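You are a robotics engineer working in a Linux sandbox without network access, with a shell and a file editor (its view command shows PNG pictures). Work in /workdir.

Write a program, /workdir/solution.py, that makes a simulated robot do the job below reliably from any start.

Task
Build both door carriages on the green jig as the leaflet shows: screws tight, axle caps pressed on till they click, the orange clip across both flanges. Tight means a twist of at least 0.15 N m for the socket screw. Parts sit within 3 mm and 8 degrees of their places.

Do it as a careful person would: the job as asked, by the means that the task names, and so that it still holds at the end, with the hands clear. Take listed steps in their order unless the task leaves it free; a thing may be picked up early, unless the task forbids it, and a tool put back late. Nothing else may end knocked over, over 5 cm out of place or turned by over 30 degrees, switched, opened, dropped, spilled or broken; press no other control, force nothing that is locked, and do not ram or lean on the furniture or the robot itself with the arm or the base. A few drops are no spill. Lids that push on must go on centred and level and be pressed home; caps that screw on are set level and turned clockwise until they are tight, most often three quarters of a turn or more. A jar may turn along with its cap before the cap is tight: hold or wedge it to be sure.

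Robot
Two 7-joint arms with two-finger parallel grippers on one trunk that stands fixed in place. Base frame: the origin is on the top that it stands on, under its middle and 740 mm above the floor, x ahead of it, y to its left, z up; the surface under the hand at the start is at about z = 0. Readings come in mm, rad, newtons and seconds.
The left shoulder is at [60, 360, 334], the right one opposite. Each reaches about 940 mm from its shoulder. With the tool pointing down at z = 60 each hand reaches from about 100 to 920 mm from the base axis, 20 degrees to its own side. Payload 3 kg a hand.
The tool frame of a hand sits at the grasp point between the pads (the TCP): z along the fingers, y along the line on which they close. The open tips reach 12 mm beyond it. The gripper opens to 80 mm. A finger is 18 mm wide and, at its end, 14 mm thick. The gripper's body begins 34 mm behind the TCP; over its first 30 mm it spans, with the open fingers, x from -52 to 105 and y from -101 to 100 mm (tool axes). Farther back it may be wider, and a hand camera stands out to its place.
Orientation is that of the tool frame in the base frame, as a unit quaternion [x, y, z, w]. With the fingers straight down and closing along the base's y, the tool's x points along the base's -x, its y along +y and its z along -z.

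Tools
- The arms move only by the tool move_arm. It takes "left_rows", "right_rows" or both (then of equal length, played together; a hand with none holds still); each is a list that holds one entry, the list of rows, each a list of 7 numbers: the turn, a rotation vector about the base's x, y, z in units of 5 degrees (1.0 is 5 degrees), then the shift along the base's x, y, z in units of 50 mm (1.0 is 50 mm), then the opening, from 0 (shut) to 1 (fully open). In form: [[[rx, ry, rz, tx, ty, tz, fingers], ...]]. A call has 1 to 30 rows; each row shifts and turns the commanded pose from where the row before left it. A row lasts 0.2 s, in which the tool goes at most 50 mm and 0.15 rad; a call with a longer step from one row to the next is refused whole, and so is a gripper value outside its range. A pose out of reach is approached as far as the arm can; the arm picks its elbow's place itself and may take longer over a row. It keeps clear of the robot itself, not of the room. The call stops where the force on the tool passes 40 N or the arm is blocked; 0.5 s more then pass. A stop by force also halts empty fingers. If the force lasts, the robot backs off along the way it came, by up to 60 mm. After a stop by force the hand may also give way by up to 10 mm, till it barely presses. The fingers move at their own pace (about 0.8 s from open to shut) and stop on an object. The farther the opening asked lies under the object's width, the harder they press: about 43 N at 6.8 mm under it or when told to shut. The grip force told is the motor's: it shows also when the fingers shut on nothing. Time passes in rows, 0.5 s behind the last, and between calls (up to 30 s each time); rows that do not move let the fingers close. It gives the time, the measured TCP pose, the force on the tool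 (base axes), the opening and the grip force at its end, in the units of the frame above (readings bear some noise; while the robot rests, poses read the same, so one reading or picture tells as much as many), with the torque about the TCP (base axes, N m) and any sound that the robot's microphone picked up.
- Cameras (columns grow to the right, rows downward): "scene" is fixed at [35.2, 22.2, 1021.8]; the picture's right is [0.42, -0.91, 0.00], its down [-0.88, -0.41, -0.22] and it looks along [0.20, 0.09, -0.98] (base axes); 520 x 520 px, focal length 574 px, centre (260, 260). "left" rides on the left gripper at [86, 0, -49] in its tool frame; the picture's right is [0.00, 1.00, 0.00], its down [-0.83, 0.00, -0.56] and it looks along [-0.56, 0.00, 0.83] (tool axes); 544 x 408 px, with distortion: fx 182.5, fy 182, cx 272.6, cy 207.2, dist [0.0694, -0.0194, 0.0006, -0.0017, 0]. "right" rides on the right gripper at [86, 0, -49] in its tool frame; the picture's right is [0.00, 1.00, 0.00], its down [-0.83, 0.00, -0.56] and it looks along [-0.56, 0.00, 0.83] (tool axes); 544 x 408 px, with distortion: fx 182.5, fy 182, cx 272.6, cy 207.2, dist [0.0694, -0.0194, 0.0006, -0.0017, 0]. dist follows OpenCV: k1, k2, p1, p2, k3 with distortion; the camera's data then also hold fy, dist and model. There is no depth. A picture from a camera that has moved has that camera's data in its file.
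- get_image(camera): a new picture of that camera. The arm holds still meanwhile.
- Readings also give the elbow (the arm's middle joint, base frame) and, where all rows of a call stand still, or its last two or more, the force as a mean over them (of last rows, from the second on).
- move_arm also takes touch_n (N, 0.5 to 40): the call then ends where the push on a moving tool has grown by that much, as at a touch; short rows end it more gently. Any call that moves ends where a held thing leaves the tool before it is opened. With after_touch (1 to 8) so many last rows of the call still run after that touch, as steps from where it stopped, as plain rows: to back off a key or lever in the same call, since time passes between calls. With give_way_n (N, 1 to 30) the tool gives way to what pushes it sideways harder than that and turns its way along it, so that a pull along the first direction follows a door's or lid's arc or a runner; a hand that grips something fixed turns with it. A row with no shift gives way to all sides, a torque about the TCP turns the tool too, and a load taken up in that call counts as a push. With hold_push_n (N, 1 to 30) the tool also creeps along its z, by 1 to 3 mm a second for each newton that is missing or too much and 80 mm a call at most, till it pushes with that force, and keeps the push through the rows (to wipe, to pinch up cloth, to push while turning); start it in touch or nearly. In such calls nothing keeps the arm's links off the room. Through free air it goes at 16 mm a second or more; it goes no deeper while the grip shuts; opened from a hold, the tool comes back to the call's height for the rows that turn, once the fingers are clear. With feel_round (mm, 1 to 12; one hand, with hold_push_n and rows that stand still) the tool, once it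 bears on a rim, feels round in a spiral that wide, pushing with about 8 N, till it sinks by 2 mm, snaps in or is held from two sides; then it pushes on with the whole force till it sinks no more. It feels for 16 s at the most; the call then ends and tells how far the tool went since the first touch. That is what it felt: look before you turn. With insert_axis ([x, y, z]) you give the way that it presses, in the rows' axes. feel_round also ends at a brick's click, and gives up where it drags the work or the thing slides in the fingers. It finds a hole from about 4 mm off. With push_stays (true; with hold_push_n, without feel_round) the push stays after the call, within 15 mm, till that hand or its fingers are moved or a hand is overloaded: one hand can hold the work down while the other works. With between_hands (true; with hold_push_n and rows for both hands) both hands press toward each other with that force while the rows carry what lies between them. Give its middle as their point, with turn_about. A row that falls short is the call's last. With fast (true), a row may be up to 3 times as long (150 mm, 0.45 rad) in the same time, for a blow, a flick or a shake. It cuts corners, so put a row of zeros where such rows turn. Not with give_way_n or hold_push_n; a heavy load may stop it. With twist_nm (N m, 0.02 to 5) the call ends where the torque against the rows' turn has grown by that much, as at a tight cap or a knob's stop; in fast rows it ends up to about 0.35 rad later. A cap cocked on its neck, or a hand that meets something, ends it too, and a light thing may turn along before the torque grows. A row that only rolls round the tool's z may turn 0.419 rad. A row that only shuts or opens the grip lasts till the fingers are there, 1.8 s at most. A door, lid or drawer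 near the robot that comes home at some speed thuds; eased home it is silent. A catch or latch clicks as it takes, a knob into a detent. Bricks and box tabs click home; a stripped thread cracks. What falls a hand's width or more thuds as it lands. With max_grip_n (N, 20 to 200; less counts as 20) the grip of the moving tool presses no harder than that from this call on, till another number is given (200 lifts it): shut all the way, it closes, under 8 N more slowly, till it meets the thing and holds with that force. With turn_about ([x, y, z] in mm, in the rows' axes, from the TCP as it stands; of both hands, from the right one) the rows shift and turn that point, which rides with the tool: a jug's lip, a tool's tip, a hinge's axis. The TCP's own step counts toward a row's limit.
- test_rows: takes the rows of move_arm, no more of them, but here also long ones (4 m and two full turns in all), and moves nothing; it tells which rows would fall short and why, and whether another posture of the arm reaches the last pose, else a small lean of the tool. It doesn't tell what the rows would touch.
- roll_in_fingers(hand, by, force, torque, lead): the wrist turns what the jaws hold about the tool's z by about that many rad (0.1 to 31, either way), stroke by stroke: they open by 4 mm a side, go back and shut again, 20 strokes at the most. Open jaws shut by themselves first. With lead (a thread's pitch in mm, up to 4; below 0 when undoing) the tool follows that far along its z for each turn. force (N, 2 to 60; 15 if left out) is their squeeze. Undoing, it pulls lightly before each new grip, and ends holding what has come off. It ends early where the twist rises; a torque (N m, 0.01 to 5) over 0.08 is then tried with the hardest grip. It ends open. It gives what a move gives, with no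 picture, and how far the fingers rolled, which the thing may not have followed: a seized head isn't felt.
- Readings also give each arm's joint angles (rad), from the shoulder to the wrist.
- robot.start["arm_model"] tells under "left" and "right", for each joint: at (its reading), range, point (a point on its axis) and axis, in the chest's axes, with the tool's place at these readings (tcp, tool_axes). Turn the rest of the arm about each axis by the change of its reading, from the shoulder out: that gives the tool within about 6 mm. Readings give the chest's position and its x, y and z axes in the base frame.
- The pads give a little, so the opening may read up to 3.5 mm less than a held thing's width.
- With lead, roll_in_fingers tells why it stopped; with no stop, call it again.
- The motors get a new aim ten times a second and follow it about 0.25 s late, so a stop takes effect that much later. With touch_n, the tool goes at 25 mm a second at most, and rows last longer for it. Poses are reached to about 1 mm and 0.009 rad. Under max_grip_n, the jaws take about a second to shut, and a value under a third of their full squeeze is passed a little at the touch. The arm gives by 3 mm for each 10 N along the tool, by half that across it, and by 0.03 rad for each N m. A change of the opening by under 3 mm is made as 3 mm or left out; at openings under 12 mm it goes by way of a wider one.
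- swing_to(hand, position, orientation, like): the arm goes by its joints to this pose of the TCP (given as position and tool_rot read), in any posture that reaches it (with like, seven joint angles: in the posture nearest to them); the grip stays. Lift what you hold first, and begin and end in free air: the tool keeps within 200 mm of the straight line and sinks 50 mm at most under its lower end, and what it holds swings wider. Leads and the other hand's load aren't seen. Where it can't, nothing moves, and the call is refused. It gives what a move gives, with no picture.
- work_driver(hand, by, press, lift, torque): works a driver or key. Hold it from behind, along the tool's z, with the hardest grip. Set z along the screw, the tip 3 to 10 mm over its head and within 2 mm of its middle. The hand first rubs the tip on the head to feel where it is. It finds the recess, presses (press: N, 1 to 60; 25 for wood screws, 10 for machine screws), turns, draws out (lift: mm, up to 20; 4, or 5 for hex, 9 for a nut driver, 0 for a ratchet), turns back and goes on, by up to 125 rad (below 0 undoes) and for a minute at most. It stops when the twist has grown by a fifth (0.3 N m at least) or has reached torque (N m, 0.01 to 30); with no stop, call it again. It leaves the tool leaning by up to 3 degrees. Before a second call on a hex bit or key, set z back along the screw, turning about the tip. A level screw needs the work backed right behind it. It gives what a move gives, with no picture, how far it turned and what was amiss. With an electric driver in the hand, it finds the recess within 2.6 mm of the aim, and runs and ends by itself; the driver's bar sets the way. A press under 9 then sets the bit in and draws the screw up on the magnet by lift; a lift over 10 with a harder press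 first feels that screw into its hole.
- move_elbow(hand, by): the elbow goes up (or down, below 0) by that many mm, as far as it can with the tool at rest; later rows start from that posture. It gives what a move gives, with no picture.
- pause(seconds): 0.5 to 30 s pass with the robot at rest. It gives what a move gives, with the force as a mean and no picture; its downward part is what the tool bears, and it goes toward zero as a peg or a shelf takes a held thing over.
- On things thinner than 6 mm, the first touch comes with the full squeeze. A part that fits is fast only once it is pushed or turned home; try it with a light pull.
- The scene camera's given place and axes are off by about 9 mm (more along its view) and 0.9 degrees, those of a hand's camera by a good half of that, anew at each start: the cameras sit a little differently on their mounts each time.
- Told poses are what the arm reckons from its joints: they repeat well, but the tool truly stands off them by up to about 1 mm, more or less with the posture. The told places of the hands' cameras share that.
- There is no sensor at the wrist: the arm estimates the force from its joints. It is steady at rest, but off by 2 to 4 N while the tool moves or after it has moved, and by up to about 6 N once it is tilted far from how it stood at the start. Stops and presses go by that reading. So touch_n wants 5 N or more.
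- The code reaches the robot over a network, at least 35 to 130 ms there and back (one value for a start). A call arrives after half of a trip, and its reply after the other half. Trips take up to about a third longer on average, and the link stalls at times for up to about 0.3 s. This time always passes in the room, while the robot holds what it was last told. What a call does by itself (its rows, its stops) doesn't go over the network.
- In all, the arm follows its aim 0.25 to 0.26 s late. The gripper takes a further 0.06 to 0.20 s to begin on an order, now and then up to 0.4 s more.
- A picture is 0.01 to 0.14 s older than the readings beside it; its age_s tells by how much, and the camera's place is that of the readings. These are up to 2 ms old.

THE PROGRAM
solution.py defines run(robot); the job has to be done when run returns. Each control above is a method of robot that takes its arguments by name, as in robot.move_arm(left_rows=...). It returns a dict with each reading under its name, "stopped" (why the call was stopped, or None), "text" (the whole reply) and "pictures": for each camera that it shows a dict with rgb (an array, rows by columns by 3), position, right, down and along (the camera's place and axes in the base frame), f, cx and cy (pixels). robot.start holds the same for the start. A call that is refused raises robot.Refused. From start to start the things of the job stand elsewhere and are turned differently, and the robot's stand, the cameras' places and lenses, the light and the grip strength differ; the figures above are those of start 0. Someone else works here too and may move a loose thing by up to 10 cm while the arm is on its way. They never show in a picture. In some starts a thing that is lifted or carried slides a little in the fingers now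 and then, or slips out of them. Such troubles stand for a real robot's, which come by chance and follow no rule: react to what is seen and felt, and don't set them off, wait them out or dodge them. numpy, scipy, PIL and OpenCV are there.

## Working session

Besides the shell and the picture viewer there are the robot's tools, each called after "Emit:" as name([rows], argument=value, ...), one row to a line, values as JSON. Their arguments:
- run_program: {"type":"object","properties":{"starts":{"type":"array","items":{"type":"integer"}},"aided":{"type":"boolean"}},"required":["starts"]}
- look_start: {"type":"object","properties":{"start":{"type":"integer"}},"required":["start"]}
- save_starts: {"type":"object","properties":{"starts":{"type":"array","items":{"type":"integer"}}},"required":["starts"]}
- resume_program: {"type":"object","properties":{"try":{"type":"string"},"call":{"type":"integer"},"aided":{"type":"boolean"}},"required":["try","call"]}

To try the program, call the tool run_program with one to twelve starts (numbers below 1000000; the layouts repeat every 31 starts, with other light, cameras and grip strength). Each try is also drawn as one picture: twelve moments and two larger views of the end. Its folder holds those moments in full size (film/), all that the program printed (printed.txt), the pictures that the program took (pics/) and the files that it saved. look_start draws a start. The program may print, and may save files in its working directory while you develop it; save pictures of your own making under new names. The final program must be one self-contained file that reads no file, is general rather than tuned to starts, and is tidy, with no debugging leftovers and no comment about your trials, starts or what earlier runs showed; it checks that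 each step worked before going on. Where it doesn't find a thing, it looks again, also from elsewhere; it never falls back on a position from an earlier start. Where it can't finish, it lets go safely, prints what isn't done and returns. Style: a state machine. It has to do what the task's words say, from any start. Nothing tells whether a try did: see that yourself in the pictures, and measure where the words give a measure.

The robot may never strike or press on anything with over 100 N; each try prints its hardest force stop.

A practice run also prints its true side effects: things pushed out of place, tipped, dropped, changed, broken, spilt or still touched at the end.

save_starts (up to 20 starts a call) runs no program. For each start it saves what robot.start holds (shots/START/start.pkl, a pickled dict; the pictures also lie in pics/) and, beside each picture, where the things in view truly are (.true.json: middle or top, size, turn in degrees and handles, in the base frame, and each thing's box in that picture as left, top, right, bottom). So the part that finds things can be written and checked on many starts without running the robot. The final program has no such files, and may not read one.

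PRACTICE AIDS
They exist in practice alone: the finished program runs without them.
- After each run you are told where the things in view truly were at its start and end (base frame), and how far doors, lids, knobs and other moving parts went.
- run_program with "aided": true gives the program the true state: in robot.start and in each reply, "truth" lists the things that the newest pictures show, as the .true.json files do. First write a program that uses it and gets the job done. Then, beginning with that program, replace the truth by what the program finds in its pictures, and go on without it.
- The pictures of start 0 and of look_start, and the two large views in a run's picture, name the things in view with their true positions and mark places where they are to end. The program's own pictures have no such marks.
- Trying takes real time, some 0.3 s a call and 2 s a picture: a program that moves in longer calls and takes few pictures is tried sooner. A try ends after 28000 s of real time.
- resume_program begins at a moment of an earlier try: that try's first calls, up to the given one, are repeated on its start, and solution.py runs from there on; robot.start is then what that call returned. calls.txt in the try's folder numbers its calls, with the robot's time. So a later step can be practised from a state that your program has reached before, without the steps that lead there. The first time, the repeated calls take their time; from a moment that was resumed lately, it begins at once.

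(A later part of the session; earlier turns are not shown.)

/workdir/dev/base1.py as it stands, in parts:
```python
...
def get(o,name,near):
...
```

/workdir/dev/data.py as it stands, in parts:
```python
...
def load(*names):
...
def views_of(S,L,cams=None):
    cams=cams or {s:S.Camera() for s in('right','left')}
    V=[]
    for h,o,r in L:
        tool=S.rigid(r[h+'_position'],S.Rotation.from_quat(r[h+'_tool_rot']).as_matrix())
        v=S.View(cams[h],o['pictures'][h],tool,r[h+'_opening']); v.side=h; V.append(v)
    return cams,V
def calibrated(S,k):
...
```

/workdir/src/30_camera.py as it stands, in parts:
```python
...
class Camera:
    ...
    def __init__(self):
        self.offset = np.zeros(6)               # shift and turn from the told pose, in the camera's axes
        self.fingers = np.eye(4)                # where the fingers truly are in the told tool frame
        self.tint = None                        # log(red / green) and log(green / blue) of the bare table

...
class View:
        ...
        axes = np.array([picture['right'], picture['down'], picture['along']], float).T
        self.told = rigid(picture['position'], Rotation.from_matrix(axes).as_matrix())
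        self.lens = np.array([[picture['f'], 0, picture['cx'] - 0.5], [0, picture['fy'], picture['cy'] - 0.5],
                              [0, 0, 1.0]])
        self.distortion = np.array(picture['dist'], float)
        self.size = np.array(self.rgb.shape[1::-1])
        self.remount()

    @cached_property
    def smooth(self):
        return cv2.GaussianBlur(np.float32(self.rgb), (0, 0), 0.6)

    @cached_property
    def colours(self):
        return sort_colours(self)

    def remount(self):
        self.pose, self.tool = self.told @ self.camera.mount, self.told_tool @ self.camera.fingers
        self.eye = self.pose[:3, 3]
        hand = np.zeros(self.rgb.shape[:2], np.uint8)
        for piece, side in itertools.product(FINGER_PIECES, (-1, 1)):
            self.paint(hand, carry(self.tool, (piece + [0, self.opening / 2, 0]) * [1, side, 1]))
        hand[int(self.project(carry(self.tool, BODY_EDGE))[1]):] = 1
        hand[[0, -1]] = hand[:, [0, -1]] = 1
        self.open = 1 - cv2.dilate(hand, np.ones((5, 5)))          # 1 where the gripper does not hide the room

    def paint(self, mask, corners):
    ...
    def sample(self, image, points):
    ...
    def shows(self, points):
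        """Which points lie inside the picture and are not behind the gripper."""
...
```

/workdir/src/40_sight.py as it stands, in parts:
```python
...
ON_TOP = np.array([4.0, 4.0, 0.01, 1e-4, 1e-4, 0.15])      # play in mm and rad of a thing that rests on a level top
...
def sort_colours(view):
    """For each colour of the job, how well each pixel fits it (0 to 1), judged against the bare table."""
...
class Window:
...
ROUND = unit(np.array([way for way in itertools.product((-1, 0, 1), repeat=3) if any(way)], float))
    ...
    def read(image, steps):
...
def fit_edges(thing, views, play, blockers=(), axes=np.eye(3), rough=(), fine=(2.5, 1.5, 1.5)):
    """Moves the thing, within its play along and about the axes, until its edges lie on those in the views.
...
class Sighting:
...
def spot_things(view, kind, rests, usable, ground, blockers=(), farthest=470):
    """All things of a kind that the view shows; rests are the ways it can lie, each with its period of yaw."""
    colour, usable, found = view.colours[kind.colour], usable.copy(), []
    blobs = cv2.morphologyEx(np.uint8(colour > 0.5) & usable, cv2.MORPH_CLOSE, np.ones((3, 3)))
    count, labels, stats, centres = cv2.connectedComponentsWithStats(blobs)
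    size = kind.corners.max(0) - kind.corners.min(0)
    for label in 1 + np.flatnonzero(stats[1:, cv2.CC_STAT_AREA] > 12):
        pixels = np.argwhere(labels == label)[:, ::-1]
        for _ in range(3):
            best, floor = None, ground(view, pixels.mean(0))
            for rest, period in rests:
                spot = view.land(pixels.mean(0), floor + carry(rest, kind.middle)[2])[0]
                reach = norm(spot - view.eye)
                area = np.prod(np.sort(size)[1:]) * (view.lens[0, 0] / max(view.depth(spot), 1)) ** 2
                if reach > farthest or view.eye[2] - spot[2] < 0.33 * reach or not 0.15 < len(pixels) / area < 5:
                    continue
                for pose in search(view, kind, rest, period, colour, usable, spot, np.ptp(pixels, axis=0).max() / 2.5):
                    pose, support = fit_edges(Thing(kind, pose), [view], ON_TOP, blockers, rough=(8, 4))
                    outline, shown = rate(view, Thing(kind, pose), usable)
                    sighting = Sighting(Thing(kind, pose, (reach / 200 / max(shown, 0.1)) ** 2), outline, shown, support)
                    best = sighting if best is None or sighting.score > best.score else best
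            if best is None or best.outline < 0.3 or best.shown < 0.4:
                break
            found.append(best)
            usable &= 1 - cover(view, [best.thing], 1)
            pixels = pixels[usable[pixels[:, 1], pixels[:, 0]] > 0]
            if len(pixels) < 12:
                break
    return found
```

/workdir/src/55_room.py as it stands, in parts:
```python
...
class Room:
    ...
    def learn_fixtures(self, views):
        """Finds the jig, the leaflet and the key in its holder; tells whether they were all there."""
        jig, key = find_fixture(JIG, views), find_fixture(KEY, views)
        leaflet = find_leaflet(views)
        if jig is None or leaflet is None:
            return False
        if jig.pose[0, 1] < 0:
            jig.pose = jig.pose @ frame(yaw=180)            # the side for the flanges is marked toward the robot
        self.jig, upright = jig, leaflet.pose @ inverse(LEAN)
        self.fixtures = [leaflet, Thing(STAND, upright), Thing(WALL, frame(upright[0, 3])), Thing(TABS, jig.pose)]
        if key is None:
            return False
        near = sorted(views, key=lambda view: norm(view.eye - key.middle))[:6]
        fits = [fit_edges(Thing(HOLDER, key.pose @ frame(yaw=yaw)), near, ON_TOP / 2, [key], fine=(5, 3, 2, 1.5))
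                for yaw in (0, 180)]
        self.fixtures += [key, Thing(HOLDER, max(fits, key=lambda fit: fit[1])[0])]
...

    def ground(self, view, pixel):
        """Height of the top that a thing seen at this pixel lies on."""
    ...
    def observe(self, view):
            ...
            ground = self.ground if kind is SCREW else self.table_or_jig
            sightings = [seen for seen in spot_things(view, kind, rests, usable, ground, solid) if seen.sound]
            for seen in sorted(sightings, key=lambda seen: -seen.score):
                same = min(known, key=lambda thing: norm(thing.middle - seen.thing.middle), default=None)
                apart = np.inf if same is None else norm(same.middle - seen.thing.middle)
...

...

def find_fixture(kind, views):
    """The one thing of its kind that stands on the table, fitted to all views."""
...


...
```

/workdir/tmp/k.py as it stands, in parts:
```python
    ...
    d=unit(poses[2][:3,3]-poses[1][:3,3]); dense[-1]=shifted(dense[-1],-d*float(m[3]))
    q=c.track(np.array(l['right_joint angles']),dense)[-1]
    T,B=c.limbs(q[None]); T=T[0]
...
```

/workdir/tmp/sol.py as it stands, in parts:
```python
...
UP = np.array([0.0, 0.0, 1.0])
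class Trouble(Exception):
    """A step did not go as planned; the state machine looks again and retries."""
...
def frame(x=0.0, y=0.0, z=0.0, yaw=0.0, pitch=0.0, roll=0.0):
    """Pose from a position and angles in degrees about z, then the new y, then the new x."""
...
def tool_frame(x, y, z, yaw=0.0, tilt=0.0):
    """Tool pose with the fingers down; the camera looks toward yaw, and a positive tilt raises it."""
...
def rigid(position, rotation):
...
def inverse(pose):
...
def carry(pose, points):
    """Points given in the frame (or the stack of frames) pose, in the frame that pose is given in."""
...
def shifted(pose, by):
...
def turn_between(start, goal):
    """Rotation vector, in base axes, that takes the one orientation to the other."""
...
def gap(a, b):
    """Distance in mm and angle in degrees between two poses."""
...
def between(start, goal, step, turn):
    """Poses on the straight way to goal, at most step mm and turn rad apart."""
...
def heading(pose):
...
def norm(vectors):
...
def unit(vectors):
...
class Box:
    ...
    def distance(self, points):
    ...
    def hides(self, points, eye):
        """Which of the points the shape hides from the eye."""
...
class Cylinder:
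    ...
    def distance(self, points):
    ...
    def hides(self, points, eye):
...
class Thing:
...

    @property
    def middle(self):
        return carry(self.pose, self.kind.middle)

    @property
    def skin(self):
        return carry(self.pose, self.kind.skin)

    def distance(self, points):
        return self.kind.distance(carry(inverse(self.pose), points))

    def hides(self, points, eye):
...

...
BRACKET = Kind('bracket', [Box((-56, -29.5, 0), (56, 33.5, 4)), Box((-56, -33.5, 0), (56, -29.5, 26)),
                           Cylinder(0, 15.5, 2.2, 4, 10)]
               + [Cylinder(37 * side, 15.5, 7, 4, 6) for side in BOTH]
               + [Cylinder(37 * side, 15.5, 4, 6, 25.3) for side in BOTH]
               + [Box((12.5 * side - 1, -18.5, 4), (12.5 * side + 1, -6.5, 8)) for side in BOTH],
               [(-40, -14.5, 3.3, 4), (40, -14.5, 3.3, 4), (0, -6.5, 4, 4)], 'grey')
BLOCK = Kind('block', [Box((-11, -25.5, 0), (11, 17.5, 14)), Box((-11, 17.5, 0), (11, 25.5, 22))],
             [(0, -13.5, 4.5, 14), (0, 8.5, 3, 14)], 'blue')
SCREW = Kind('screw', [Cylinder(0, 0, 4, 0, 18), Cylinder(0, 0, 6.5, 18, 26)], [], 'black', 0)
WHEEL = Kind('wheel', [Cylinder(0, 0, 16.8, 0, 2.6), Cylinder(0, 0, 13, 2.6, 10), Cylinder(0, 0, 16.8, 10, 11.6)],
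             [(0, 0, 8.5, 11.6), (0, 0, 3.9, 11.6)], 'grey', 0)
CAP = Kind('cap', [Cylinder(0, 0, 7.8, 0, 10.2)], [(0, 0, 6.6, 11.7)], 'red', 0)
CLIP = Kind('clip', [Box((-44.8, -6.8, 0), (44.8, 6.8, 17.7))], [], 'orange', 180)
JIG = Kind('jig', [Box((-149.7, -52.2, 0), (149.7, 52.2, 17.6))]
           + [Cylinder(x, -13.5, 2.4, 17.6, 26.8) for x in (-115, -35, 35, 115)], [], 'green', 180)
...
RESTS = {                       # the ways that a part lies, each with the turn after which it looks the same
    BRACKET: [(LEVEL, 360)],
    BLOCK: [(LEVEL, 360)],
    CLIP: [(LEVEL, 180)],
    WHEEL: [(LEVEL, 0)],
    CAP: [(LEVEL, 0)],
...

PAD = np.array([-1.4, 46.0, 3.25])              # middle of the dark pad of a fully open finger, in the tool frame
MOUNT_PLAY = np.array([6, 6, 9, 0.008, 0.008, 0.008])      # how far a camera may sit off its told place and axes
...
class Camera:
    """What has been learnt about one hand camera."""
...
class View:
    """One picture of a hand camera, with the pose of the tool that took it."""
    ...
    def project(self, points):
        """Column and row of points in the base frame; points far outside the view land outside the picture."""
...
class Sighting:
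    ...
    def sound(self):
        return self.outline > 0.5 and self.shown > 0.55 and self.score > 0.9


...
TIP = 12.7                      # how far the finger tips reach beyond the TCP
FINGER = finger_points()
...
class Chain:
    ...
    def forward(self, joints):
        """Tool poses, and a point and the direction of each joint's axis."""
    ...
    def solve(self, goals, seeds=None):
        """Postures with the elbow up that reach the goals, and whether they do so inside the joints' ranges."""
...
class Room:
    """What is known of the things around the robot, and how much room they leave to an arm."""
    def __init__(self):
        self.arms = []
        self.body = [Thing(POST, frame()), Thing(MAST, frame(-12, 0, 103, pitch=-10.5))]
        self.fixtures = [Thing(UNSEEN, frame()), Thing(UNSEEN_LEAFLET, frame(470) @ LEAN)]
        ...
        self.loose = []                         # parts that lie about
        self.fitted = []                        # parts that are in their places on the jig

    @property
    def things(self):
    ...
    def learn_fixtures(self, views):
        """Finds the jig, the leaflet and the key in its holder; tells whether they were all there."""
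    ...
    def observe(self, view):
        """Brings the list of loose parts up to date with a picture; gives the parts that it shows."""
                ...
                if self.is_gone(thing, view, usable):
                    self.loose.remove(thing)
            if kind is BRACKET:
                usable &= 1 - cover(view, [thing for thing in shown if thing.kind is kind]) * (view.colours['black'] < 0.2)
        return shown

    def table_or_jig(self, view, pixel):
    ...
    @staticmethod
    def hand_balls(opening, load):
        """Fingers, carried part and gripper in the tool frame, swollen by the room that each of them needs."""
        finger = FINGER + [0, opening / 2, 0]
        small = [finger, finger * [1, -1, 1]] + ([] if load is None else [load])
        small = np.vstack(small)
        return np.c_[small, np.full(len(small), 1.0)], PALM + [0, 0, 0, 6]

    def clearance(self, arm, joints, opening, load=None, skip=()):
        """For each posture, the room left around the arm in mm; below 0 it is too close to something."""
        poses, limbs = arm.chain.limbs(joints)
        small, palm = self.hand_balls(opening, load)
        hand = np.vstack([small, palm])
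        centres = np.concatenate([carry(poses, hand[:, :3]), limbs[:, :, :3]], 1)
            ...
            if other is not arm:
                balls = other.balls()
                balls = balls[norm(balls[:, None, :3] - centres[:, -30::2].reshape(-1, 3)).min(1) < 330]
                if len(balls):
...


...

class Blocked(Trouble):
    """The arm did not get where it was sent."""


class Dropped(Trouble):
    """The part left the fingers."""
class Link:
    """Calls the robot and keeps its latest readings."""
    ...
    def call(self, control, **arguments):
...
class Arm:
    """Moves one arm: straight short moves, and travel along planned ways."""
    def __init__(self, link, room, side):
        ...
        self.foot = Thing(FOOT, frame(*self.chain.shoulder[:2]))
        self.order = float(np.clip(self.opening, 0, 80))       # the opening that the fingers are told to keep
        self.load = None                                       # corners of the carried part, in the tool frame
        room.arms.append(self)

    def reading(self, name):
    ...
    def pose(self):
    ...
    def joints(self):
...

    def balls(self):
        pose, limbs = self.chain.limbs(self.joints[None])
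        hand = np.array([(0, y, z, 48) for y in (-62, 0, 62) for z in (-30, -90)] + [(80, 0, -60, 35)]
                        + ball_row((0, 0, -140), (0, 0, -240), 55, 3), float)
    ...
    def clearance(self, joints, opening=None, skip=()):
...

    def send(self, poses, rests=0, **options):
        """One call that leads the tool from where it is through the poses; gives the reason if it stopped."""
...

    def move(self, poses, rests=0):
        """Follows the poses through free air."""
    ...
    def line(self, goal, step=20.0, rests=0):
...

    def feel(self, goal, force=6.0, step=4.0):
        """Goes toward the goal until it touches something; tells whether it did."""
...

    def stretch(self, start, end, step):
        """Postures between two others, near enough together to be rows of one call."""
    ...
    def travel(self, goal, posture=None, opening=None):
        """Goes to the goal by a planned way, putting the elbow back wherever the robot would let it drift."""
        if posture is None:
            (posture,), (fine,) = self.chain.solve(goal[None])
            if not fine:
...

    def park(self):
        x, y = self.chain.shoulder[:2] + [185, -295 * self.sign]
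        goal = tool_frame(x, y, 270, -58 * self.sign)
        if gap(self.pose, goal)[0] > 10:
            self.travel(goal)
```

View /workdir/tmp/a.png

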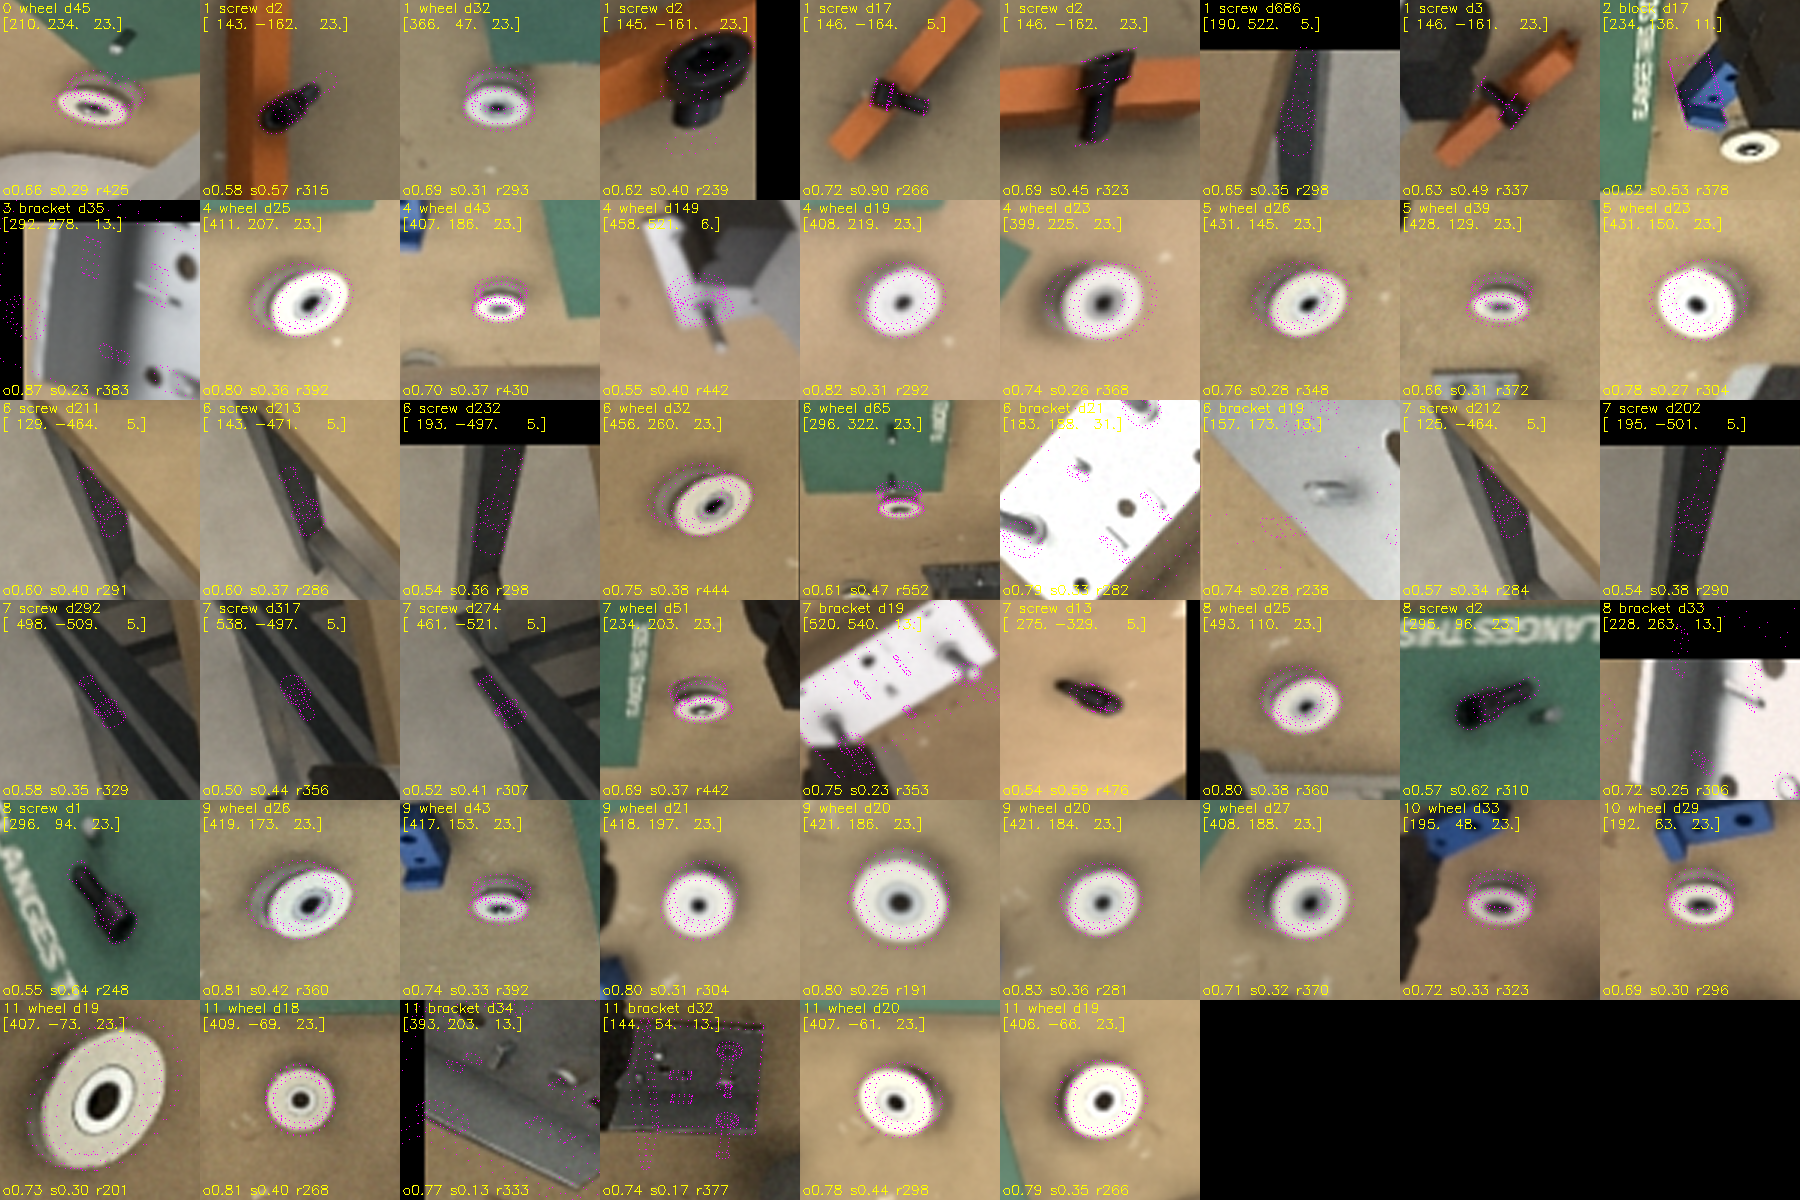

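```bash
cd /workdir; cat > tmp/t5.py <<'EOF'
import sys; sys.path.insert(0,'/workdir/dev')
from data import *
S=load(); np.set_printoptions(suppress=True,linewidth=200,precision=1)
from sol import *
for k in (4,5,9,11):
    st,V,T=calibrated(S,k)
    class R: start=st
    link=Link(R); room=Room(); arms=[Arm(link,room,s) for s in ('right','left')]
    ok=room.learn_fixtures(V); print(k,room.jig.pose[:3,3],heading(room.jig.pose),[t['centre'] for t in T if t['name']=='door wheel'])
    for v in V:
        for t in room.observe(v):
            if t.kind is WHEEL and t.pose[2,3]>5: print('   ',t.middle,v.eye,room.table_or_jig(v,v.project(t.middle)))
EOF
python tmp/t5.py
```

```text
4 [315.6  81.8  -0. ] -89.71766643939276 [[313.0, 556.0, 6.0], [143.0, 260.0, 6.0], [414.0, 225.0, 6.0], [498.0, 328.0, 6.0]]
    [410.6 206.9  23.4] [329.4 -75.9 281.9] 0.0
    [407.  186.2  23.4] [ 318.6 -200.1  190.2] 0.0
    [408.4 218.8  23.4] [326.6  80.4 266.7] 0.0
    [398.8 224.6  23.4] [133.1 156.4 269.1] 0.0
5 [315.2  29.3  -0. ] -90.05553957702948 [[179.0, 177.0, 6.0], [516.0, 437.0, 6.0], [313.0, 237.0, 6.0], [439.0, 162.0, 6.0]]
    [430.9 144.9  23.4] [333.6 -81.2 268.7] 0.0
    [428.4 128.5  23.4] [ 322.2 -192.3  178.7] 0.0
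    [430.7 150.3  23.4] [310.6  -7.2 254. ] 0.0
9 [314.8 129.7   0. ] -89.99446235413234 [[428.0, 191.0, 6.0], [414.0, 548.0, 6.0], [538.0, 530.0, 6.0], [486.0, 451.0, 6.0]]
    [419.4 173.4  23.4] [326.8 -77.7 263.9] 0.0
    [417.3 152.9  23.4] [ 320.7 -196.3  172.6] 0.0
    [417.7 196.6  23.4] [272.6 303.1 268.6] 0.0
    [421.2 185.6  23.4] [348.7 135.6 193.3] 0.0
    [421.2 185.6  23.4] [328.1  78.9 266.8] 0.0
    [408.5 187.6  23.4] [133.6 152.1 268.2] 0.0
11 [ 315.  -119.6    0. ] -89.98756161366474 [[196.0, 418.0, 6.0], [511.0, 335.0, 6.0], [413.0, -69.0, 6.0], [182.0, 200.0, 6.0]]
    [407.3 -73.   23.4] [ 342.  -135.1  203.5] 0.0
    [407.3 -73.   23.4] [325.4 -83.1 278.1] 0.0
    [407.4 -61.3  23.4] [331.9  79.  274.7] 0.0
    [406.1 -65.5  23.4] [310.6   7.1 260.9] 0.0
```

```bash
cd /workdir; cat runs/024_start31/pics/297_right.json | head -c 900; echo; python - <<'EOF'
import re
def sub(f,a,b,n=1):
    s=open(f).read(); assert s.count(a)>=1,(f,a); open(f,'w').write(s.replace(a,b) if n==0 else s.replace(a,b,n))
f='src/30_camera.py'
sub(f,"""        self.tint = None  ""","""        self.shift = np.zeros(3)                # from this arm's told places to those that both arms share
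        self.tint = None  """)
sub(f,"""    @cached_property
    def colours(self):
        return sort_colours(self)

    def remount(self):
        self.pose, self.tool = self.told @ self.camera.mount, self.told_tool @ self.camera.fingers
""","""    @cached_property
    def colours(self):
        return {name: np.uint8(255 * fit) for name, fit in sort_colours(self).items()}

    def colour(self, name):
        return self.colours[name] / np.float32(255)

    def remount(self):
        self.pose = shifted(self.told @ self.camera.mount, self.camera.shift)
        self.tool = shifted(self.told_tool @ self.camera.fingers, self.camera.shift)
""")
for f in ('src/40_sight.py','src/55_room.py'):
    s=open(f).read(); s=re.sub(r"view\.colours\[([^\]]+)\]",r"view.colour(\1)",s); open(f,'w').write(s)
f='src/40_sight.py'
sub(f,"""                    sighting = Sighting(Thing(kind, pose, (reach / 200 / max(shown, 0.1)) ** 2), outline, shown, support)
                    best = sighting if best is None or sighting.score > best.score else best
""","""                    thing = Thing(kind, pose, (reach / 200 / max(shown * min(2 * support, 1), 0.1)) ** 2)
                    if ground(view, view.project(thing.middle)) == floor and (not best or outline + support > best.score):
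                        best = Sighting(thing, outline, shown, support)
""")
f='src/55_room.py'
sub(f,"""        if jig.pose[0, 1] < 0:
""","""        for camera in {view.camera for view in views}:
            own = [view for view in views if view.camera is camera]
            camera.shift = camera.shift + (jig.pose - fit_edges(jig, own, ON_TOP, rough=(3,))[0])[:3, 3] * [1, 1, 0]
        for view in views:
            view.remount()
        if jig.pose[0, 1] < 0:
""")
sub(f,"""            sightings = [seen for seen in spot_things(view, kind, rests, usable, ground, solid) if seen.sound]
""","""            sightings = [seen for seen in spot_things(view, kind, rests, usable, ground, solid)
                         if seen.sound and not (kind is SCREW and beyond_table(view, seen.thing))]
""")
sub(f,"""def find_fixture(kind, views):""","""def beyond_table(view, thing):
    \"\"\"Whether what looks like a thing on the table has the grey floor around it.\"\"\"
    around = thing.middle + 24 * ROUND[ROUND[:, 2] == 0]
    floor = view.sample(np.maximum(view.colour('grey'), view.colour('black')), around)[view.shows(around)]
    return thing.middle[2] < 10 and floor.sum() > 0.55 * len(floor)


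def find_fixture(kind, views):""")
EOF
python tmp/t2.py 2>&1 | cut -c1-200
```

```text
{"position": [181.8, 32.1, 108.6], "right": [0.5761, -0.8174, -0.0002], "down": [-0.6752, -0.4759, 0.5636], "along": [-0.4607, -0.3247, -0.8261], "f": 182.5, "cx": 272.6, "cy": 207.2, "fy": 182.0, "dist": [0.0694, -0.0194, 0.0006, -0.0017, 0], "model": "radial", "age_s": 0.048}
0 True leaflet [ 1.8 -0.3] 0.3 holder [-0.7 -0. ] -0.5 time 1.2 4.2  median 1.03
1 True leaflet [ 2.2 -1.6] 0.2 holder [-0.2 -0.1] 0.1 time 1.2 3.7  median 0.72
2 True leaflet [2.8 0.2] -0.3 holder [-0.2 -0.1] 0.2 time 1.1 3.5 
   MISSED block [ 575. -232.   11.] median 0.61
3 True leaflet [ 2.8 -1.2] -0.3 holder [-0.1 -1.1] 0.1 time 1.1 4.1  median 0.7
4 True leaflet [4.1 3.9] 0.4 holder [-0.1  1.6] -0.4 time 1.1 3.5 
   off block [ 369. -321.   11.] [-0.   2.7 -0. ] 1 1.9
   off cap [500.   48.    5.1] [-1.2  2.3 -0. ] 0 1.7
   off cap [180.   -7.    5.1] [-0.1  2.2 -0. ] 0 2.0
   FALSE wheel [459.1 521.2   5.8] 21.5 median 1.83
5 True leaflet [ 2.2 -1.7] 0.4 holder [ 0.3 -0.7] 0.5 time 1.1 3.5  median 0.99
6 True leaflet [ 3.3 -0.4] 0.1 holder [-0.1 -1.2] 0.1 time 1.1 3.9  median 1.44
7 True leaflet [3.4 1.8] 0.1 holder [-0.   0.7] 0.1 time 1.0 3.7  median 0.61
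8 True leaflet [2.3 0.6] 0.5 holder [-0.  -0.9] -0.0 time 1.1 3.7  median 0.79
9 True leaflet [1.4 0.7] 0.5 holder [-1.1 -0.7] 0.2 time 1.1 3.5  median 1.16
10 True leaflet [2.4 1.9] -0.2 holder [0.3 0.5] 0.1 time 1.1 3.8  median 0.47
11 True leaflet [ 2.3 -0.5] 0.1 holder [-0.4  0.3] 0.1 time 1.0 4.1  median 0.53
('block', np.True_) 209 sound 193.0 outline [0.73 0.81 0.87] support [0.49 0.66 0.77] score [1.29 1.46 1.6 ]
('bracket', np.False_) 30 sound 0.0 outline [0.4  0.63 0.76] support [0.   0.03 0.08] score [0.43 0.65 0.82]
('bracket', np.True_) 168 sound 136.0 outline [0.48 0.85 0.95] support [0.18 0.53 0.7 ] score [0.85 1.35 1.63]
('cap', np.True_) 421 sound 401.0 outline [0.75 0.84 0.89] support [0.61 0.72 0.79] score [1.4  1.56 1.66]
('clip', np.True_) 128 sound 118.0 outline [0.73 0.84 0.89] support [0.63 0.79 0.88] score [1.45 1.61 1.74]
('screw', np.False_) 67 sound 9.0 outline [0.31 0.45 0.65] support [0.13 0.27 0.43] score [0.51 0.66 1.01]
('screw', np.True_) 202 sound 188.0 outline [0.5  0.66 0.77] support [0.49 0.61 0.72] score [1.08 1.28 1.45]
('wheel', np.False_) 99 sound 2.0 outline [0.33 0.47 0.7 ] support [0.07 0.15 0.33] score [0.46 0.62 0.91]
('wheel', np.True_) 308 sound 298.0 outline [0.71 0.81 0.86] support [0.47 0.62 0.82] score [1.22 1.43 1.67]
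```

```bash
cd /workdir; python - <<'EOF'
def sub(f,a,b,n=1):
    s=open(f).read(); assert s.count(a)>=1,(f,a); open(f,'w').write(s.replace(a,b) if n==0 else s.replace(a,b,n))
f='src/40_sight.py'
sub(f,"return self.outline > 0.5 and self.shown > 0.55 and self.score > 0.9","return self.outline > 0.5 and self.shown > 0.55 and self.score > 0.9 and self.thing.doubt < 15")
f='src/55_room.py'
sub(f,"""        self.fitted = []                        # parts that are in their places on the jig
""","""        self.fitted = []                        # parts that are in their places on the jig
        self.traces = []                        # spots near which a part went missing
""")
sub(f,"""                    self.loose.remove(thing)
""","""                    self.loose.remove(thing)
                    self.traces.append(thing.middle)
""")
sub(f,'''    def clearance(self, arm, joints, opening, load=None, skip=()):
        """For each posture, the room left around the arm in mm; below 0 it is too close to something."""''',
'''    def clearance(self, arm, joints, opening, load=None, skip=()):
        """For each posture, the room left around the arm in mm; below 0 it is too close to something.

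        An arm that is not the one at work is judged as if the other arm had been parked for it.
        """''')
sub(f,"""                balls = other.balls()
""","""                balls = other.balls(other.parking if other is self.working else other.joints)
""")
sub(f,"""        self.arms = []
""","""        self.arms, self.working = [], None
""")
sub(f,'''    def hand_balls(opening, load):
        """Fingers, carried part and gripper in the tool frame, swollen by the room that each of them needs."""
        finger = FINGER + [0, opening / 2, 0]
        small = [finger, finger * [1, -1, 1]] + ([] if load is None else [load])
''','''    def hand_balls(opening, load):
        """Fingers, carried part and gripper in the tool frame, swollen by the room that each of them needs."""
        finger = FINGER + [0, opening / 2, 0]
        small = [finger, finger * [1, -1, 1]] + ([] if load is None else [load.skin[::len(load.kind.skin) // 70 + 1]])
''')
f='src/60_arm.py'
sub(f,"""        self.order = float(np.clip(self.opening, 0, 80))       # the opening that the fingers are told to keep
        self.load = None                                       # corners of the carried part, in the tool frame
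""","""        self.camera = Camera()
        self.order = float(np.clip(self.opening, 0, 80))       # the opening that the fingers are told to keep
        self.load = None                                       # the carried part, in the tool frame
        self.berth = tool_frame(*self.chain.shoulder[:2] + [185, -295 * self.sign], 270, -58 * self.sign)
        self.parking = self.chain.solve(self.berth[None])[0][0]
""")
sub(f,"""    @property
    def pose(self):
        return rigid(self.reading('position'), Rotation.from_quat(self.reading('tool_rot')).as_matrix())
""","""    @property
    def told(self):
        return rigid(self.reading('position'), Rotation.from_quat(self.reading('tool_rot')).as_matrix())

    @property
    def pose(self):
        return shifted(self.told @ self.camera.fingers, self.camera.shift)

    def as_told(self, pose):
        return shifted(pose, -self.camera.shift) @ inverse(self.camera.fingers)
""")
sub(f,"""    def balls(self):
        pose, limbs = self.chain.limbs(self.joints[None])
""","""    def look(self):
        picture = self.link.robot.get_image(camera=self.side)['pictures'][self.side]
        others = np.vstack([arm.balls(arm.joints) for arm in self.room.arms if arm is not self])
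        return View(self.camera, picture, self.told, self.opening, others)

    def balls(self, joints):
        pose, limbs = self.chain.limbs(joints[None])
""")
s=open(f).read()
a=s.index("    def send(self"); b=s.index("    def move(self")
s=s[:a]+'''    def play(self, steps, **options):
        """One call with a row for each step (turn in rad, shift in mm); gives the reason if it stopped."""
        rows = [[*np.degrees(step[:3]) / 5, *step[3:] / 50, self.order / 80] for step in np.array(steps, float)]
        reply = self.link.call('move_arm', **{f'{self.side}_rows': [np.array(rows).tolist()]}, **options)
        self.check_load()
        return reply['stopped']

    def send(self, poses, rests=0, **options):
        """One call that leads the tool from where it is through the poses."""
        stops = np.array([self.told, *map(self.as_told, poses)])
        steps = np.c_[turn_between(stops[:-1], stops[1:]), np.diff(stops[:, :3, 3], axis=0)]
        return self.play([*steps, *[STILL] * rests], **options)

    def check_load(self):
        if self.load and self.opening < 1.5:
            self.load = None
            self.room.traces.append(self.pose[:3, 3] * [1, 1, 0])
            raise Dropped('the part left the fingers')

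'''+s[b:]
a=s.index("    def feel(self"); b=s.index("    def stretch(self")
s=s[:a]+'''    def settle(self, goal, step=20.0):
        """A straight move that is repeated until the tool stands well over the goal."""
        for _ in range(3):
            self.line(goal, step, rests=1)
            if norm((self.pose - goal)[:2, 3]) < 0.45:
                return

    def feel(self, goal, force=7.0, step=4.0):
        """Goes toward the goal until it touches something; tells whether it did."""
        poses = between(self.pose, goal, step, 0.1)
        return any(self.send(poses[first:first + 30], touch_n=force) for first in range(0, len(poses), 30))

    def feel_round(self, reach, force):
        """Presses the part down on a rim and circles until it sinks in."""
        self.play([STILL] * 3, hold_push_n=force, feel_round=reach, insert_axis=[0, 0, -1])

    def roll(self, degrees, **options):
        """Turns the tool about its own z, which is clockwise from above; tells whether it was stopped."""
        count = int(abs(degrees) // 20) + 1
        return bool(self.play([[*self.told[:3, 2] * np.radians(degrees) / count, 0, 0, 0]] * count, **options))

    def grip(self, opening):
        self.order = float(np.clip(opening, 0, 80))
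        if opening > 0:
            self.load = None
        self.play([STILL])

    def swing(self, pose, posture):
        told = self.as_told(pose)
        reply = self.link.call('swing_to', hand=self.side, position=told[:3, 3].tolist(), like=posture.tolist(),
                               orientation=Rotation.from_matrix(told[:3, :3]).as_quat().tolist())
        self.check_load()
        if reply['stopped']:
            raise Blocked(reply['stopped'])

'''+s[b:]
a=s.index("    def park(self")
s=s[:a]+'''    def park(self):
        if gap(self.pose, self.berth)[0] > 10:
            self.room.working = None
            self.travel(self.berth)

    def take_over(self):
        """Makes this the arm at work, with the other one out of its way."""
        for arm in self.room.arms:
            if arm is not self:
                arm.park()
        self.room.working = self
'''
s=s.replace('''class Blocked(Trouble):''','''STILL = (0.0,) * 6


class Blocked(Trouble):''')
s=s.replace('''        if posture is None:
            (posture,), (fine,)''','''        if posture is None:
            (posture,), (fine,)''')
open(f,'w').write(s)
EOF
cat > src/70_plan.py <<'EOF'

# -------------------------------------------------------------------------------------------- planning

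@dataclass(eq=False)
class Place:
    """Where one part belongs: at its anchors, which are points on the places that carry it."""
    name: str
    kind: Kind
    anchors: list
    entry: float = 0.0                          # how far above its seat the part first meets what carries it
    drop: float = 0.0                           # how far above its seat it is let go
    part: Thing = None
    done: bool = False

    @property
    def seat(self):
        poses = [carrier.pose for carrier, _ in self.anchors]
        points = np.array([carry(pose, point) for pose, (_, point) in zip(poses, self.anchors)])
        along = points[-1] - points[0] if len(points) > 1 else poses[0][:3, 0]
        return frame(*points.mean(0), np.degrees(np.arctan2(along[1], along[0])))

    @property
    def pose(self):
        return self.part.pose if self.part else self.seat

    @property
    def hover(self):
        """How far above its seat the part is clear of everything on the jig."""
        return 58 - self.seat[2, 3]


def lay_out(jig):
    """All places, in the leaflet's order."""
    base = Place('jig', JIG, [], part=jig)
    brackets = [Place(f'{side} bracket', BRACKET, [(base, (x, 1, 18))], 10) for side, x in (('left', -75), ('right', 75))]
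    blocks = [Place(f'block on the {on.name}', BLOCK, [(on, (0, 7, 4))], 6) for on in brackets]
    screws = [Place(f'screw in the {on.name}', SCREW, [(on, (0, -13.5, 0))], 14, 2.2) for on in blocks]
    axles = [(f'{side} axle of the {on.name}', on, x) for on in brackets for side, x in (('left', -37), ('right', 37))]
    wheels = [Place(f'wheel on the {name}', WHEEL, [(on, (x, 15.5, 6))], 19.5, 3.5) for name, on, x in axles]
    caps = [Place(f'cap on the {name}', CAP, [(on, (x, 15.5, 18.5))], 7) for name, on, x in axles]
    clip = Place('clip', CLIP, [(brackets[0], (43, -31.5, 15)), (brackets[1], (-43, -31.5, 15))], 11)
    return brackets + blocks + screws + wheels + caps + [clip]


@dataclass
class Site:
    """A spot for the fingers on a part that lies in its usual way, in the frame of the top under it."""
    x: float
    y: float
    yaw: float                                  # of the tool, which closes across that direction
    width: float
    height: float                               # of the TCP of an upright tool
    cost: float = 0.0
    fits: bool = True                           # whether the part can go to its place in this grip


SITES = {
    BRACKET: [Site(x, -31.5, 0, 4, 20.5 + 2 * (x != 0), abs(x) / 8, abs(x) < 30) for x in (0, -26, 26, -46, 46)],
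    BLOCK: [Site(0, y, 90, 22, 16, abs(y) / 3) for y in (0, -14, 14)] + [Site(0, 0, 0, 51, 16, 2, False)],
    SCREW: [Site(21.6, 0, 0, 13, 14.2)],
    WHEEL: [Site(0, 0, yaw, 34, 14.5) for yaw in range(0, 180, 15)],
    CAP: [Site(0, 0, yaw, 16, 14.5) for yaw in range(0, 180, 15)],
    CLIP: [Site(x, 0, 0, 14, 16, abs(x) / 6, abs(x) < 20) for x in (0, -15, 15, -34, 34)],
}
PINCH = 4.0                                     # the point of the tool's z that is set over a site


def loosened(width):
    """The opening at which the fingers just let go of a part."""
    return max(width + 6.5, 13.0)


def ground_frame(thing):
    return thing.pose @ inverse(RESTS[thing.kind][0][0])


def backed_off(poses, by):
    """Tool poses drawn back, half along the fingers and half upward."""
    return shifted(poses, by * unit(UP - poses[..., :3, 2]))


@dataclass
class Grip:
    """One way for one arm to take a part."""
    arm: Arm
    thing: Thing
    site: Site
    local: np.ndarray                           # the tool in the frame of the top under the part
    skew: float                                 # by so many degrees the closing fingers will turn the part
    opening: float
    cost: float
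    posture: np.ndarray = None                  # at the hover

    @property
    def pose(self):
        return ground_frame(self.thing) @ self.local

    @property
    def hover(self):
        return backed_off(self.pose, 55)

    @property
    def load(self):
        """The part in the tool frame, once the fingers have closed."""
        site = frame(self.site.x, self.site.y)
        turned = site @ frame(yaw=self.skew) @ inverse(site)
        return Thing(self.thing.kind, inverse(self.local) @ turned @ RESTS[self.thing.kind][0][0])


def ways_to_hold(kind, upright):
    """Sites, tool poses, skews and costs: the grips that let a part go straight to its place, or all the others."""
    for site, flip in itertools.product(SITES[kind], (0, 180)):
        fitting = ((45, 41, 49) if flip == 0 else ()) if kind is SCREW else (0, 11, -11) if site.fits else ()
        others = [tilt for tilt in (0, 11, -11, 22, -22, 34, -34, 45, 55) if tilt not in fitting]
        skews = (0, 22, -22) if kind in (SCREW, BLOCK, CLIP, BRACKET) and not upright else (0,)
        for tilt, skew in itertools.product(fitting if upright else fitting + tuple(others), skews):
            lean = np.radians(tilt)
            height = max(site.height, 1.2 + TIP * np.cos(lean) + 9 * abs(np.sin(lean)))
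            local = frame(site.x, site.y, height, site.yaw + flip + skew) @ tool_frame(PINCH * np.sin(lean), 0, 0, 0, tilt)
            yield site, local, skew, site.cost + abs(tilt - (45 if kind is SCREW and upright else 0)) / 5 + abs(skew) / 3


class Planner:
    """Chooses grips, poses over the jig, free spots and viewpoints that the arms can reach without touching."""

    def __init__(self, room):
        self.room = room
        self.spoilt = []                        # tool poses from which a try came to nothing

    def effort(self, arm, postures, poses):
        """A cost for going to each posture: for the way, for a long reach, and for having failed there."""
        start = arm.joints if arm is self.room.working else arm.parking
        cost = 0.5 * norm((postures - start) * [1, 1, 1, 1, 1, 1, 0.5]) + 1.5 * (arm is not self.room.working)
        cost += np.maximum(norm((poses[:, :3, 3] - arm.chain.shoulder)[:, :2]) - 650, 0) / 60
        for pose in self.spoilt:
            cost += 7 * ((norm(poses[:, :3, 3] - pose[:3, 3]) < 25) & (norm(turn_between(poses, pose)) < 0.3))
        return cost

    def free(self, arm, poses, opening, load=None, skip=(), seeds=None):
        """Postures for the tool poses, and the room around each; -1 where one is out of reach."""
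        postures, fine = arm.chain.solve(poses, seeds)
        room = np.full(len(poses), -1.0)
        if fine.any():
            room[fine] = self.room.clearance(arm, postures[fine], opening, load, skip)
        return postures, room

    def grips(self, thing, upright, skip=()):
        """The grips on a part that touch nothing else, the best first."""
        ways, found = list(ways_to_hold(thing.kind, upright)), []
        lifts = (0, 2.5) if thing.pose[2, 3] > 8 or not upright else (0,)
        for arm, spare, lift in itertools.product(self.room.arms, (15, 7), lifts):
            grips = [Grip(arm, thing, site, shifted(local, lift * UP), skew,
                          max(site.width + spare + abs(skew) / 2, 13), cost + 2.5 * (spare < 10) + 1.5 * lift)
                     for site, local, skew, cost in ways]
            for opening in {grip.opening for grip in grips}:
                found += self.sift([grip for grip in grips if grip.opening == opening], skip)
        return sorted(found, key=lambda grip: grip.cost)

    def sift(self, grips, skip):
        arm, thing, opening = grips[0].arm, grips[0].thing, grips[0].opening
        poses = np.array([grip.pose for grip in grips])
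        low, room = self.free(arm, poses, opening, skip=skip)
        good = np.flatnonzero(room >= 0)
        if not len(good):
            return []
        hovers = backed_off(poses[good], 55)
        high, above = self.free(arm, hovers, opening, skip=skip, seeds=low[good])
        on_the_way = self.room.clearance(arm, 0.7 * low[good] + 0.3 * high, opening, skip=skip)
        others = [self.room.clearance(arm, low[good], width, skip=[thing, *skip]) for width in (grips[0].site.width, opening)]
        costs = self.effort(arm, high, hovers) + 0.6 * np.maximum(7 - np.min(others, 0), 0)
        for index, posture, cost in zip(good, high, costs):
            grips[index].posture, grips[index].cost = posture, grips[index].cost + cost
        return [grips[index] for index in good[np.min([above - 2, on_the_way, *others], 0) >= 0]]

    def seating(self, arm, load, width, place):
        """The best pose for the tool with the part on its seat: cost, turn of the part, and posture above it."""
        turns = np.arange(0, 360, load.kind.period or 15)
        if not load.kind.period:
            turns = turns - heading(inverse(load.pose) @ frame(yaw=90)) + 90
        poses = np.array([place.seat @ frame(yaw=turn) @ inverse(load.pose) for turn in turns])
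        low, room = self.free(arm, shifted(poses, (place.drop + 2 * (load.kind is SCREW)) * UP), loosened(width))
        hovers = shifted(poses, place.hover * UP)
        high, above = self.free(arm, hovers, width, load, seeds=low)
        across = np.abs(poses[:, :3, 1] @ place.seat[:3, 1])
        askew = {WHEEL: 1 - across, CAP: 1 - across, SCREW: across}.get(load.kind, 0)
        costs = 0.4 * self.effort(arm, high, hovers) + 3 * askew + 0.2 * np.maximum(10 - above, 0)
        costs[(room < 0) | (above < 0)] = np.inf
        best = np.argmin(costs)
        return costs[best], turns[best], high[best]

    def direct(self, thing, place):
        """The best grip in which the part can go straight to its place, or None."""
        best, seatings = None, {}
        for grip in self.grips(thing, upright=True):
            if best and grip.cost > best.cost:
                break
            load = grip.load
            key = grip.arm, np.round(load.pose[:3, 0 if load.kind.period else 2:], 1).tobytes()
            if key not in seatings:
                seatings[key] = self.seating(grip.arm, load, grip.site.width, place)[0]
            grip.cost += seatings[key]
            if grip.cost < (best.cost if best else np.inf):
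                best = grip
        return best

    def in_the_way(self, thing):
        """A loose part without which the fingers could get at the thing, or None."""
        near = [other for other in self.room.loose if other is not thing and thing.distance(other.skin).min() < 45]
        return next((other for other in near if self.grips(thing, False, [other]) and self.grips(other, False)), None)

    def free_spot(self, arm, load, width, place):
        """Tool pose and posture above it, for laying the part where it can then be taken straight to its place."""
        rest, here, jig = RESTS[load.kind][0][0], arm.pose[:3, 3], self.room.jig.middle
        spots = np.array([(x, y, 6) for x in range(130, 540, 20) for y in jig[1] + np.arange(-340, 341, 20)])
        spots = spots[np.abs(spots[:, 1]) < 430]
        things = self.room.things + self.room.body + [other.foot for other in self.room.arms]
        room = np.min([thing.distance(spots) for thing in things], 0) - load.kind.radius
        costs = norm(spots - here) / 200 + norm(spots - jig) / 150 + np.maximum(55 - room, 0) / 10
        costs[room < 12] = np.inf
        fallback = None
        for _ in range(14):
            if not np.isfinite(costs.min()):
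                break
            spot = spots[np.argmin(costs)]
            costs[norm(spots - spot) < 50] = np.inf
            middle = frame(*-carry(rest, load.kind.middle)[:2])
            lying = np.array([frame(*spot[:2], 0, yaw) @ middle @ rest for yaw in range(0, 360, 30)])
            poses = lying @ inverse(load.pose)
            low, below = self.free(arm, shifted(poses, 3 * UP), loosened(width) + 6, load)
            high, above = self.free(arm, backed_off(poses, 45), width, load, seeds=low)
            efforts = self.effort(arm, high, poses) + 0.4 * np.maximum(8 - below, 0)
            for index in [index for index in np.argsort(efforts) if min(below[index], above[index]) >= 0.5][:4]:
                fallback = fallback or (poses[index], high[index])
                grip = self.direct(Thing(load.kind, lying[index]), place)
                if grip and grip.cost < 9:
                    return poses[index], high[index]
        if fallback is None:
            raise Trouble(f'no free spot for the {load.kind.name}')
        return fallback

    def vantage(self, point, distance, arms, unlike=None):
        """Arm, tool pose and posture for a clear look at a point, from another side than the eye unlike."""
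        best = np.inf, None
        for arm in arms:
            turns = np.array([tool_frame(0, 0, 0, yaw, tilt) for yaw in range(0, 360, 30) for tilt in (15, 0, 32, -15)])
            sights = turns[:, :3, :3] @ unit(np.array([-0.45, 0, 0.89]))
            eyes = point - distance * sights
            poses = shifted(turns, eyes - turns[:, :3, :3] @ EYE)
            postures, room = self.free(arm, poses, arm.opening, arm.load)
            costs = self.effort(arm, postures, poses) + 0.3 * np.maximum(15 - room, 0) + 4 * sights[:, 2] + 4
            solid = self.room.fixtures + self.room.body + [other.foot for other in self.room.arms]
            for index in np.flatnonzero(room > 3):
                cost = costs[index] + 8 * any(thing.hides(point[None] + 5 * UP, eyes[index])[0] for thing in solid)
                if unlike is not None:
                    cost += 30 * max(0.7 - norm(unit(unlike - point) + sights[index]), 0)
                if cost < best[0]:
                    best = cost, (arm, poses[index], postures[index])
        if best[1] is None:
            raise Trouble('no viewpoint within reach')
        return best[1]
EOF
python - <<'EOF'
s=open('/workdir/src/30_camera.py').read()
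s=s.replace("PAD = np.array(","EYE = np.array([86.0, 0.0, -49.0])              # the hand camera in the tool frame\nPAD = np.array(",1)
open('/workdir/src/30_camera.py','w').write(s)
EOF
cat > tmp/t6.py <<'EOF'
import sys; sys.path.insert(0,'/workdir/dev')
from data import *
S=load(); np.set_printoptions(suppress=True,linewidth=200,precision=0)
from sol import *
def tiltof(p): return round(float(np.degrees(np.arcsin(p[2,0]))))
for k in map(int,sys.argv[1:]) if sys.argv[1:] else range(12):
    st,V,T=calibrated(S,k); t0=time.time()
    class R: start=dict(st)
    link=Link(R); room=Room(); arms=[Arm(link,room,s) for s in ('right','left')]
    room.learn_fixtures(V)
    for v in V: room.observe(v)
    def put(a,q):
        P=a.chain.forward(q[None])[0][0]; link.readings[a.side+'_joint angles']=q; link.readings[a.side+'_position']=P[:3,3]; link.readings[a.side+'_tool_rot']=Rotation.from_matrix(P[:3,:3]).as_quat()
    for a in arms: put(a,a.parking)
    pl=Planner(room); out=[]; t0=time.time()
    def use(a,q):
        for b in arms: put(b,q if b is a else b.parking)
        room.working=a
    for place in lay_out(room.jig):
        txt=place.kind.name[:3]+':'
        for n in range(4):
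            parts=[t for t in room.loose if t.kind is place.kind]
            if not parts: txt+='none'; break
            gs=[g for g in (pl.direct(t,place) for t in parts) if g]
            if gs:
                g=min(gs,key=lambda g:g.cost); use(g.arm,g.posture); room.loose.remove(g.thing)
                c,turn,q=pl.seating(g.arm,g.load,g.site.width,place); use(g.arm,q)
                txt+=f'{g.arm.side[0]}{tiltof(g.pose)}/{g.cost:.0f}'; break
            gs=[g for t in parts for g in pl.grips(t,False)[:1]]
            if not gs:
                o=pl.in_the_way(parts[0]); txt+=f'BLOCKED{parts[0].middle} by {o and o.kind.name} '
                if o is None: break
                gs=pl.grips(o,False)[:1]
            g=min(gs,key=lambda g:g.cost); use(g.arm,g.posture); room.loose.remove(g.thing)
            pl2=place if g.thing.kind is place.kind else [p for p in lay_out(room.jig) if p.kind is g.thing.kind][-1]
            P,q=pl.free_spot(g.arm,g.load,g.site.width,pl2); use(g.arm,q); t=Thing(g.thing.kind,P@g.load.pose); room.loose.append(t)
            txt+=f'[{g.arm.side[0]}{tiltof(g.pose)}s{g.skew}/{g.cost:.0f} {g.thing.middle[:2]}>{t.middle[:2]}]'
        place.part=Thing(place.kind,shifted(place.seat,-4*UP*(place.kind is SCREW))); room.fitted.append(place.part); out.append(txt)
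    print(k,round(time.time()-t0),room.jig.middle[:2],' '.join(out),flush=True)
EOF
python tmp/t6.py 0 1 2
```

```text
0 7 [265.  79.] bra:r0/4 bra:l0/3 blo:l11/3 blo:l11/5 scr:[l0s0/0 [397. -59.]>[390.  39.]]l41/6 scr:BLOCKED[336. -26.   5.] by None  whe:l-11/3 whe:r11/6 whe:BLOCKED[185. 266.   6.] by None  whe:BLOCKED[185. 266.   6.] by None  cap:r0/1 cap:r0/1 cap:[l22s0/7 [  89. -105.]>[ 150. -101.]]l11/3 cap:BLOCKED[  17. -170.    5.] by None  cli:BLOCKED[112. -17.   9.] by None 
1 8 [ 316. -120.] bra:r0/4 bra:[r-11s0/7 [132.  64.]>[130. 120.]]l11/9 blo:[r34s-22/16 [ 270. -359.]>[170. -60.]]r11/3 blo:BLOCKED[ 220. -496.   11.] by None  scr:l41/9 scr:[l0s-22/12 [ 145. -163.]>[ 450. -120.]]r41/7 whe:r0/1 whe:r0/0 whe:r0/1 whe:l0/3 cap:l0/1 cap:l0/2 cap:r0/3 cap:BLOCKED[ 221. -289.    5.] by None  cli:l0/4
2 9 [315.  80.] bra:l11/5 bra:l0/1 blo:[r11s0/7 [227. 121.]>[170.  80.]]r11/3 blo:none scr:[r0s0/1 [ 282. -146.]>[190.   0.]][r0s0/0 [190.   0.]>[130. 160.]]r41/6 scr:BLOCKED[ 421. -421.    5.] by None  whe:r0/1 whe:r0/2 whe:l11/5 whe:[l22s0/5 [234. 496.]>[330. 340.]]l11/3 cap:l0/1 cap:l0/1 cap:l11/3 cap:[l45s0/13 [ 183. -275.]>[ 250. -140.]]l0/1 cli:l11/6
```

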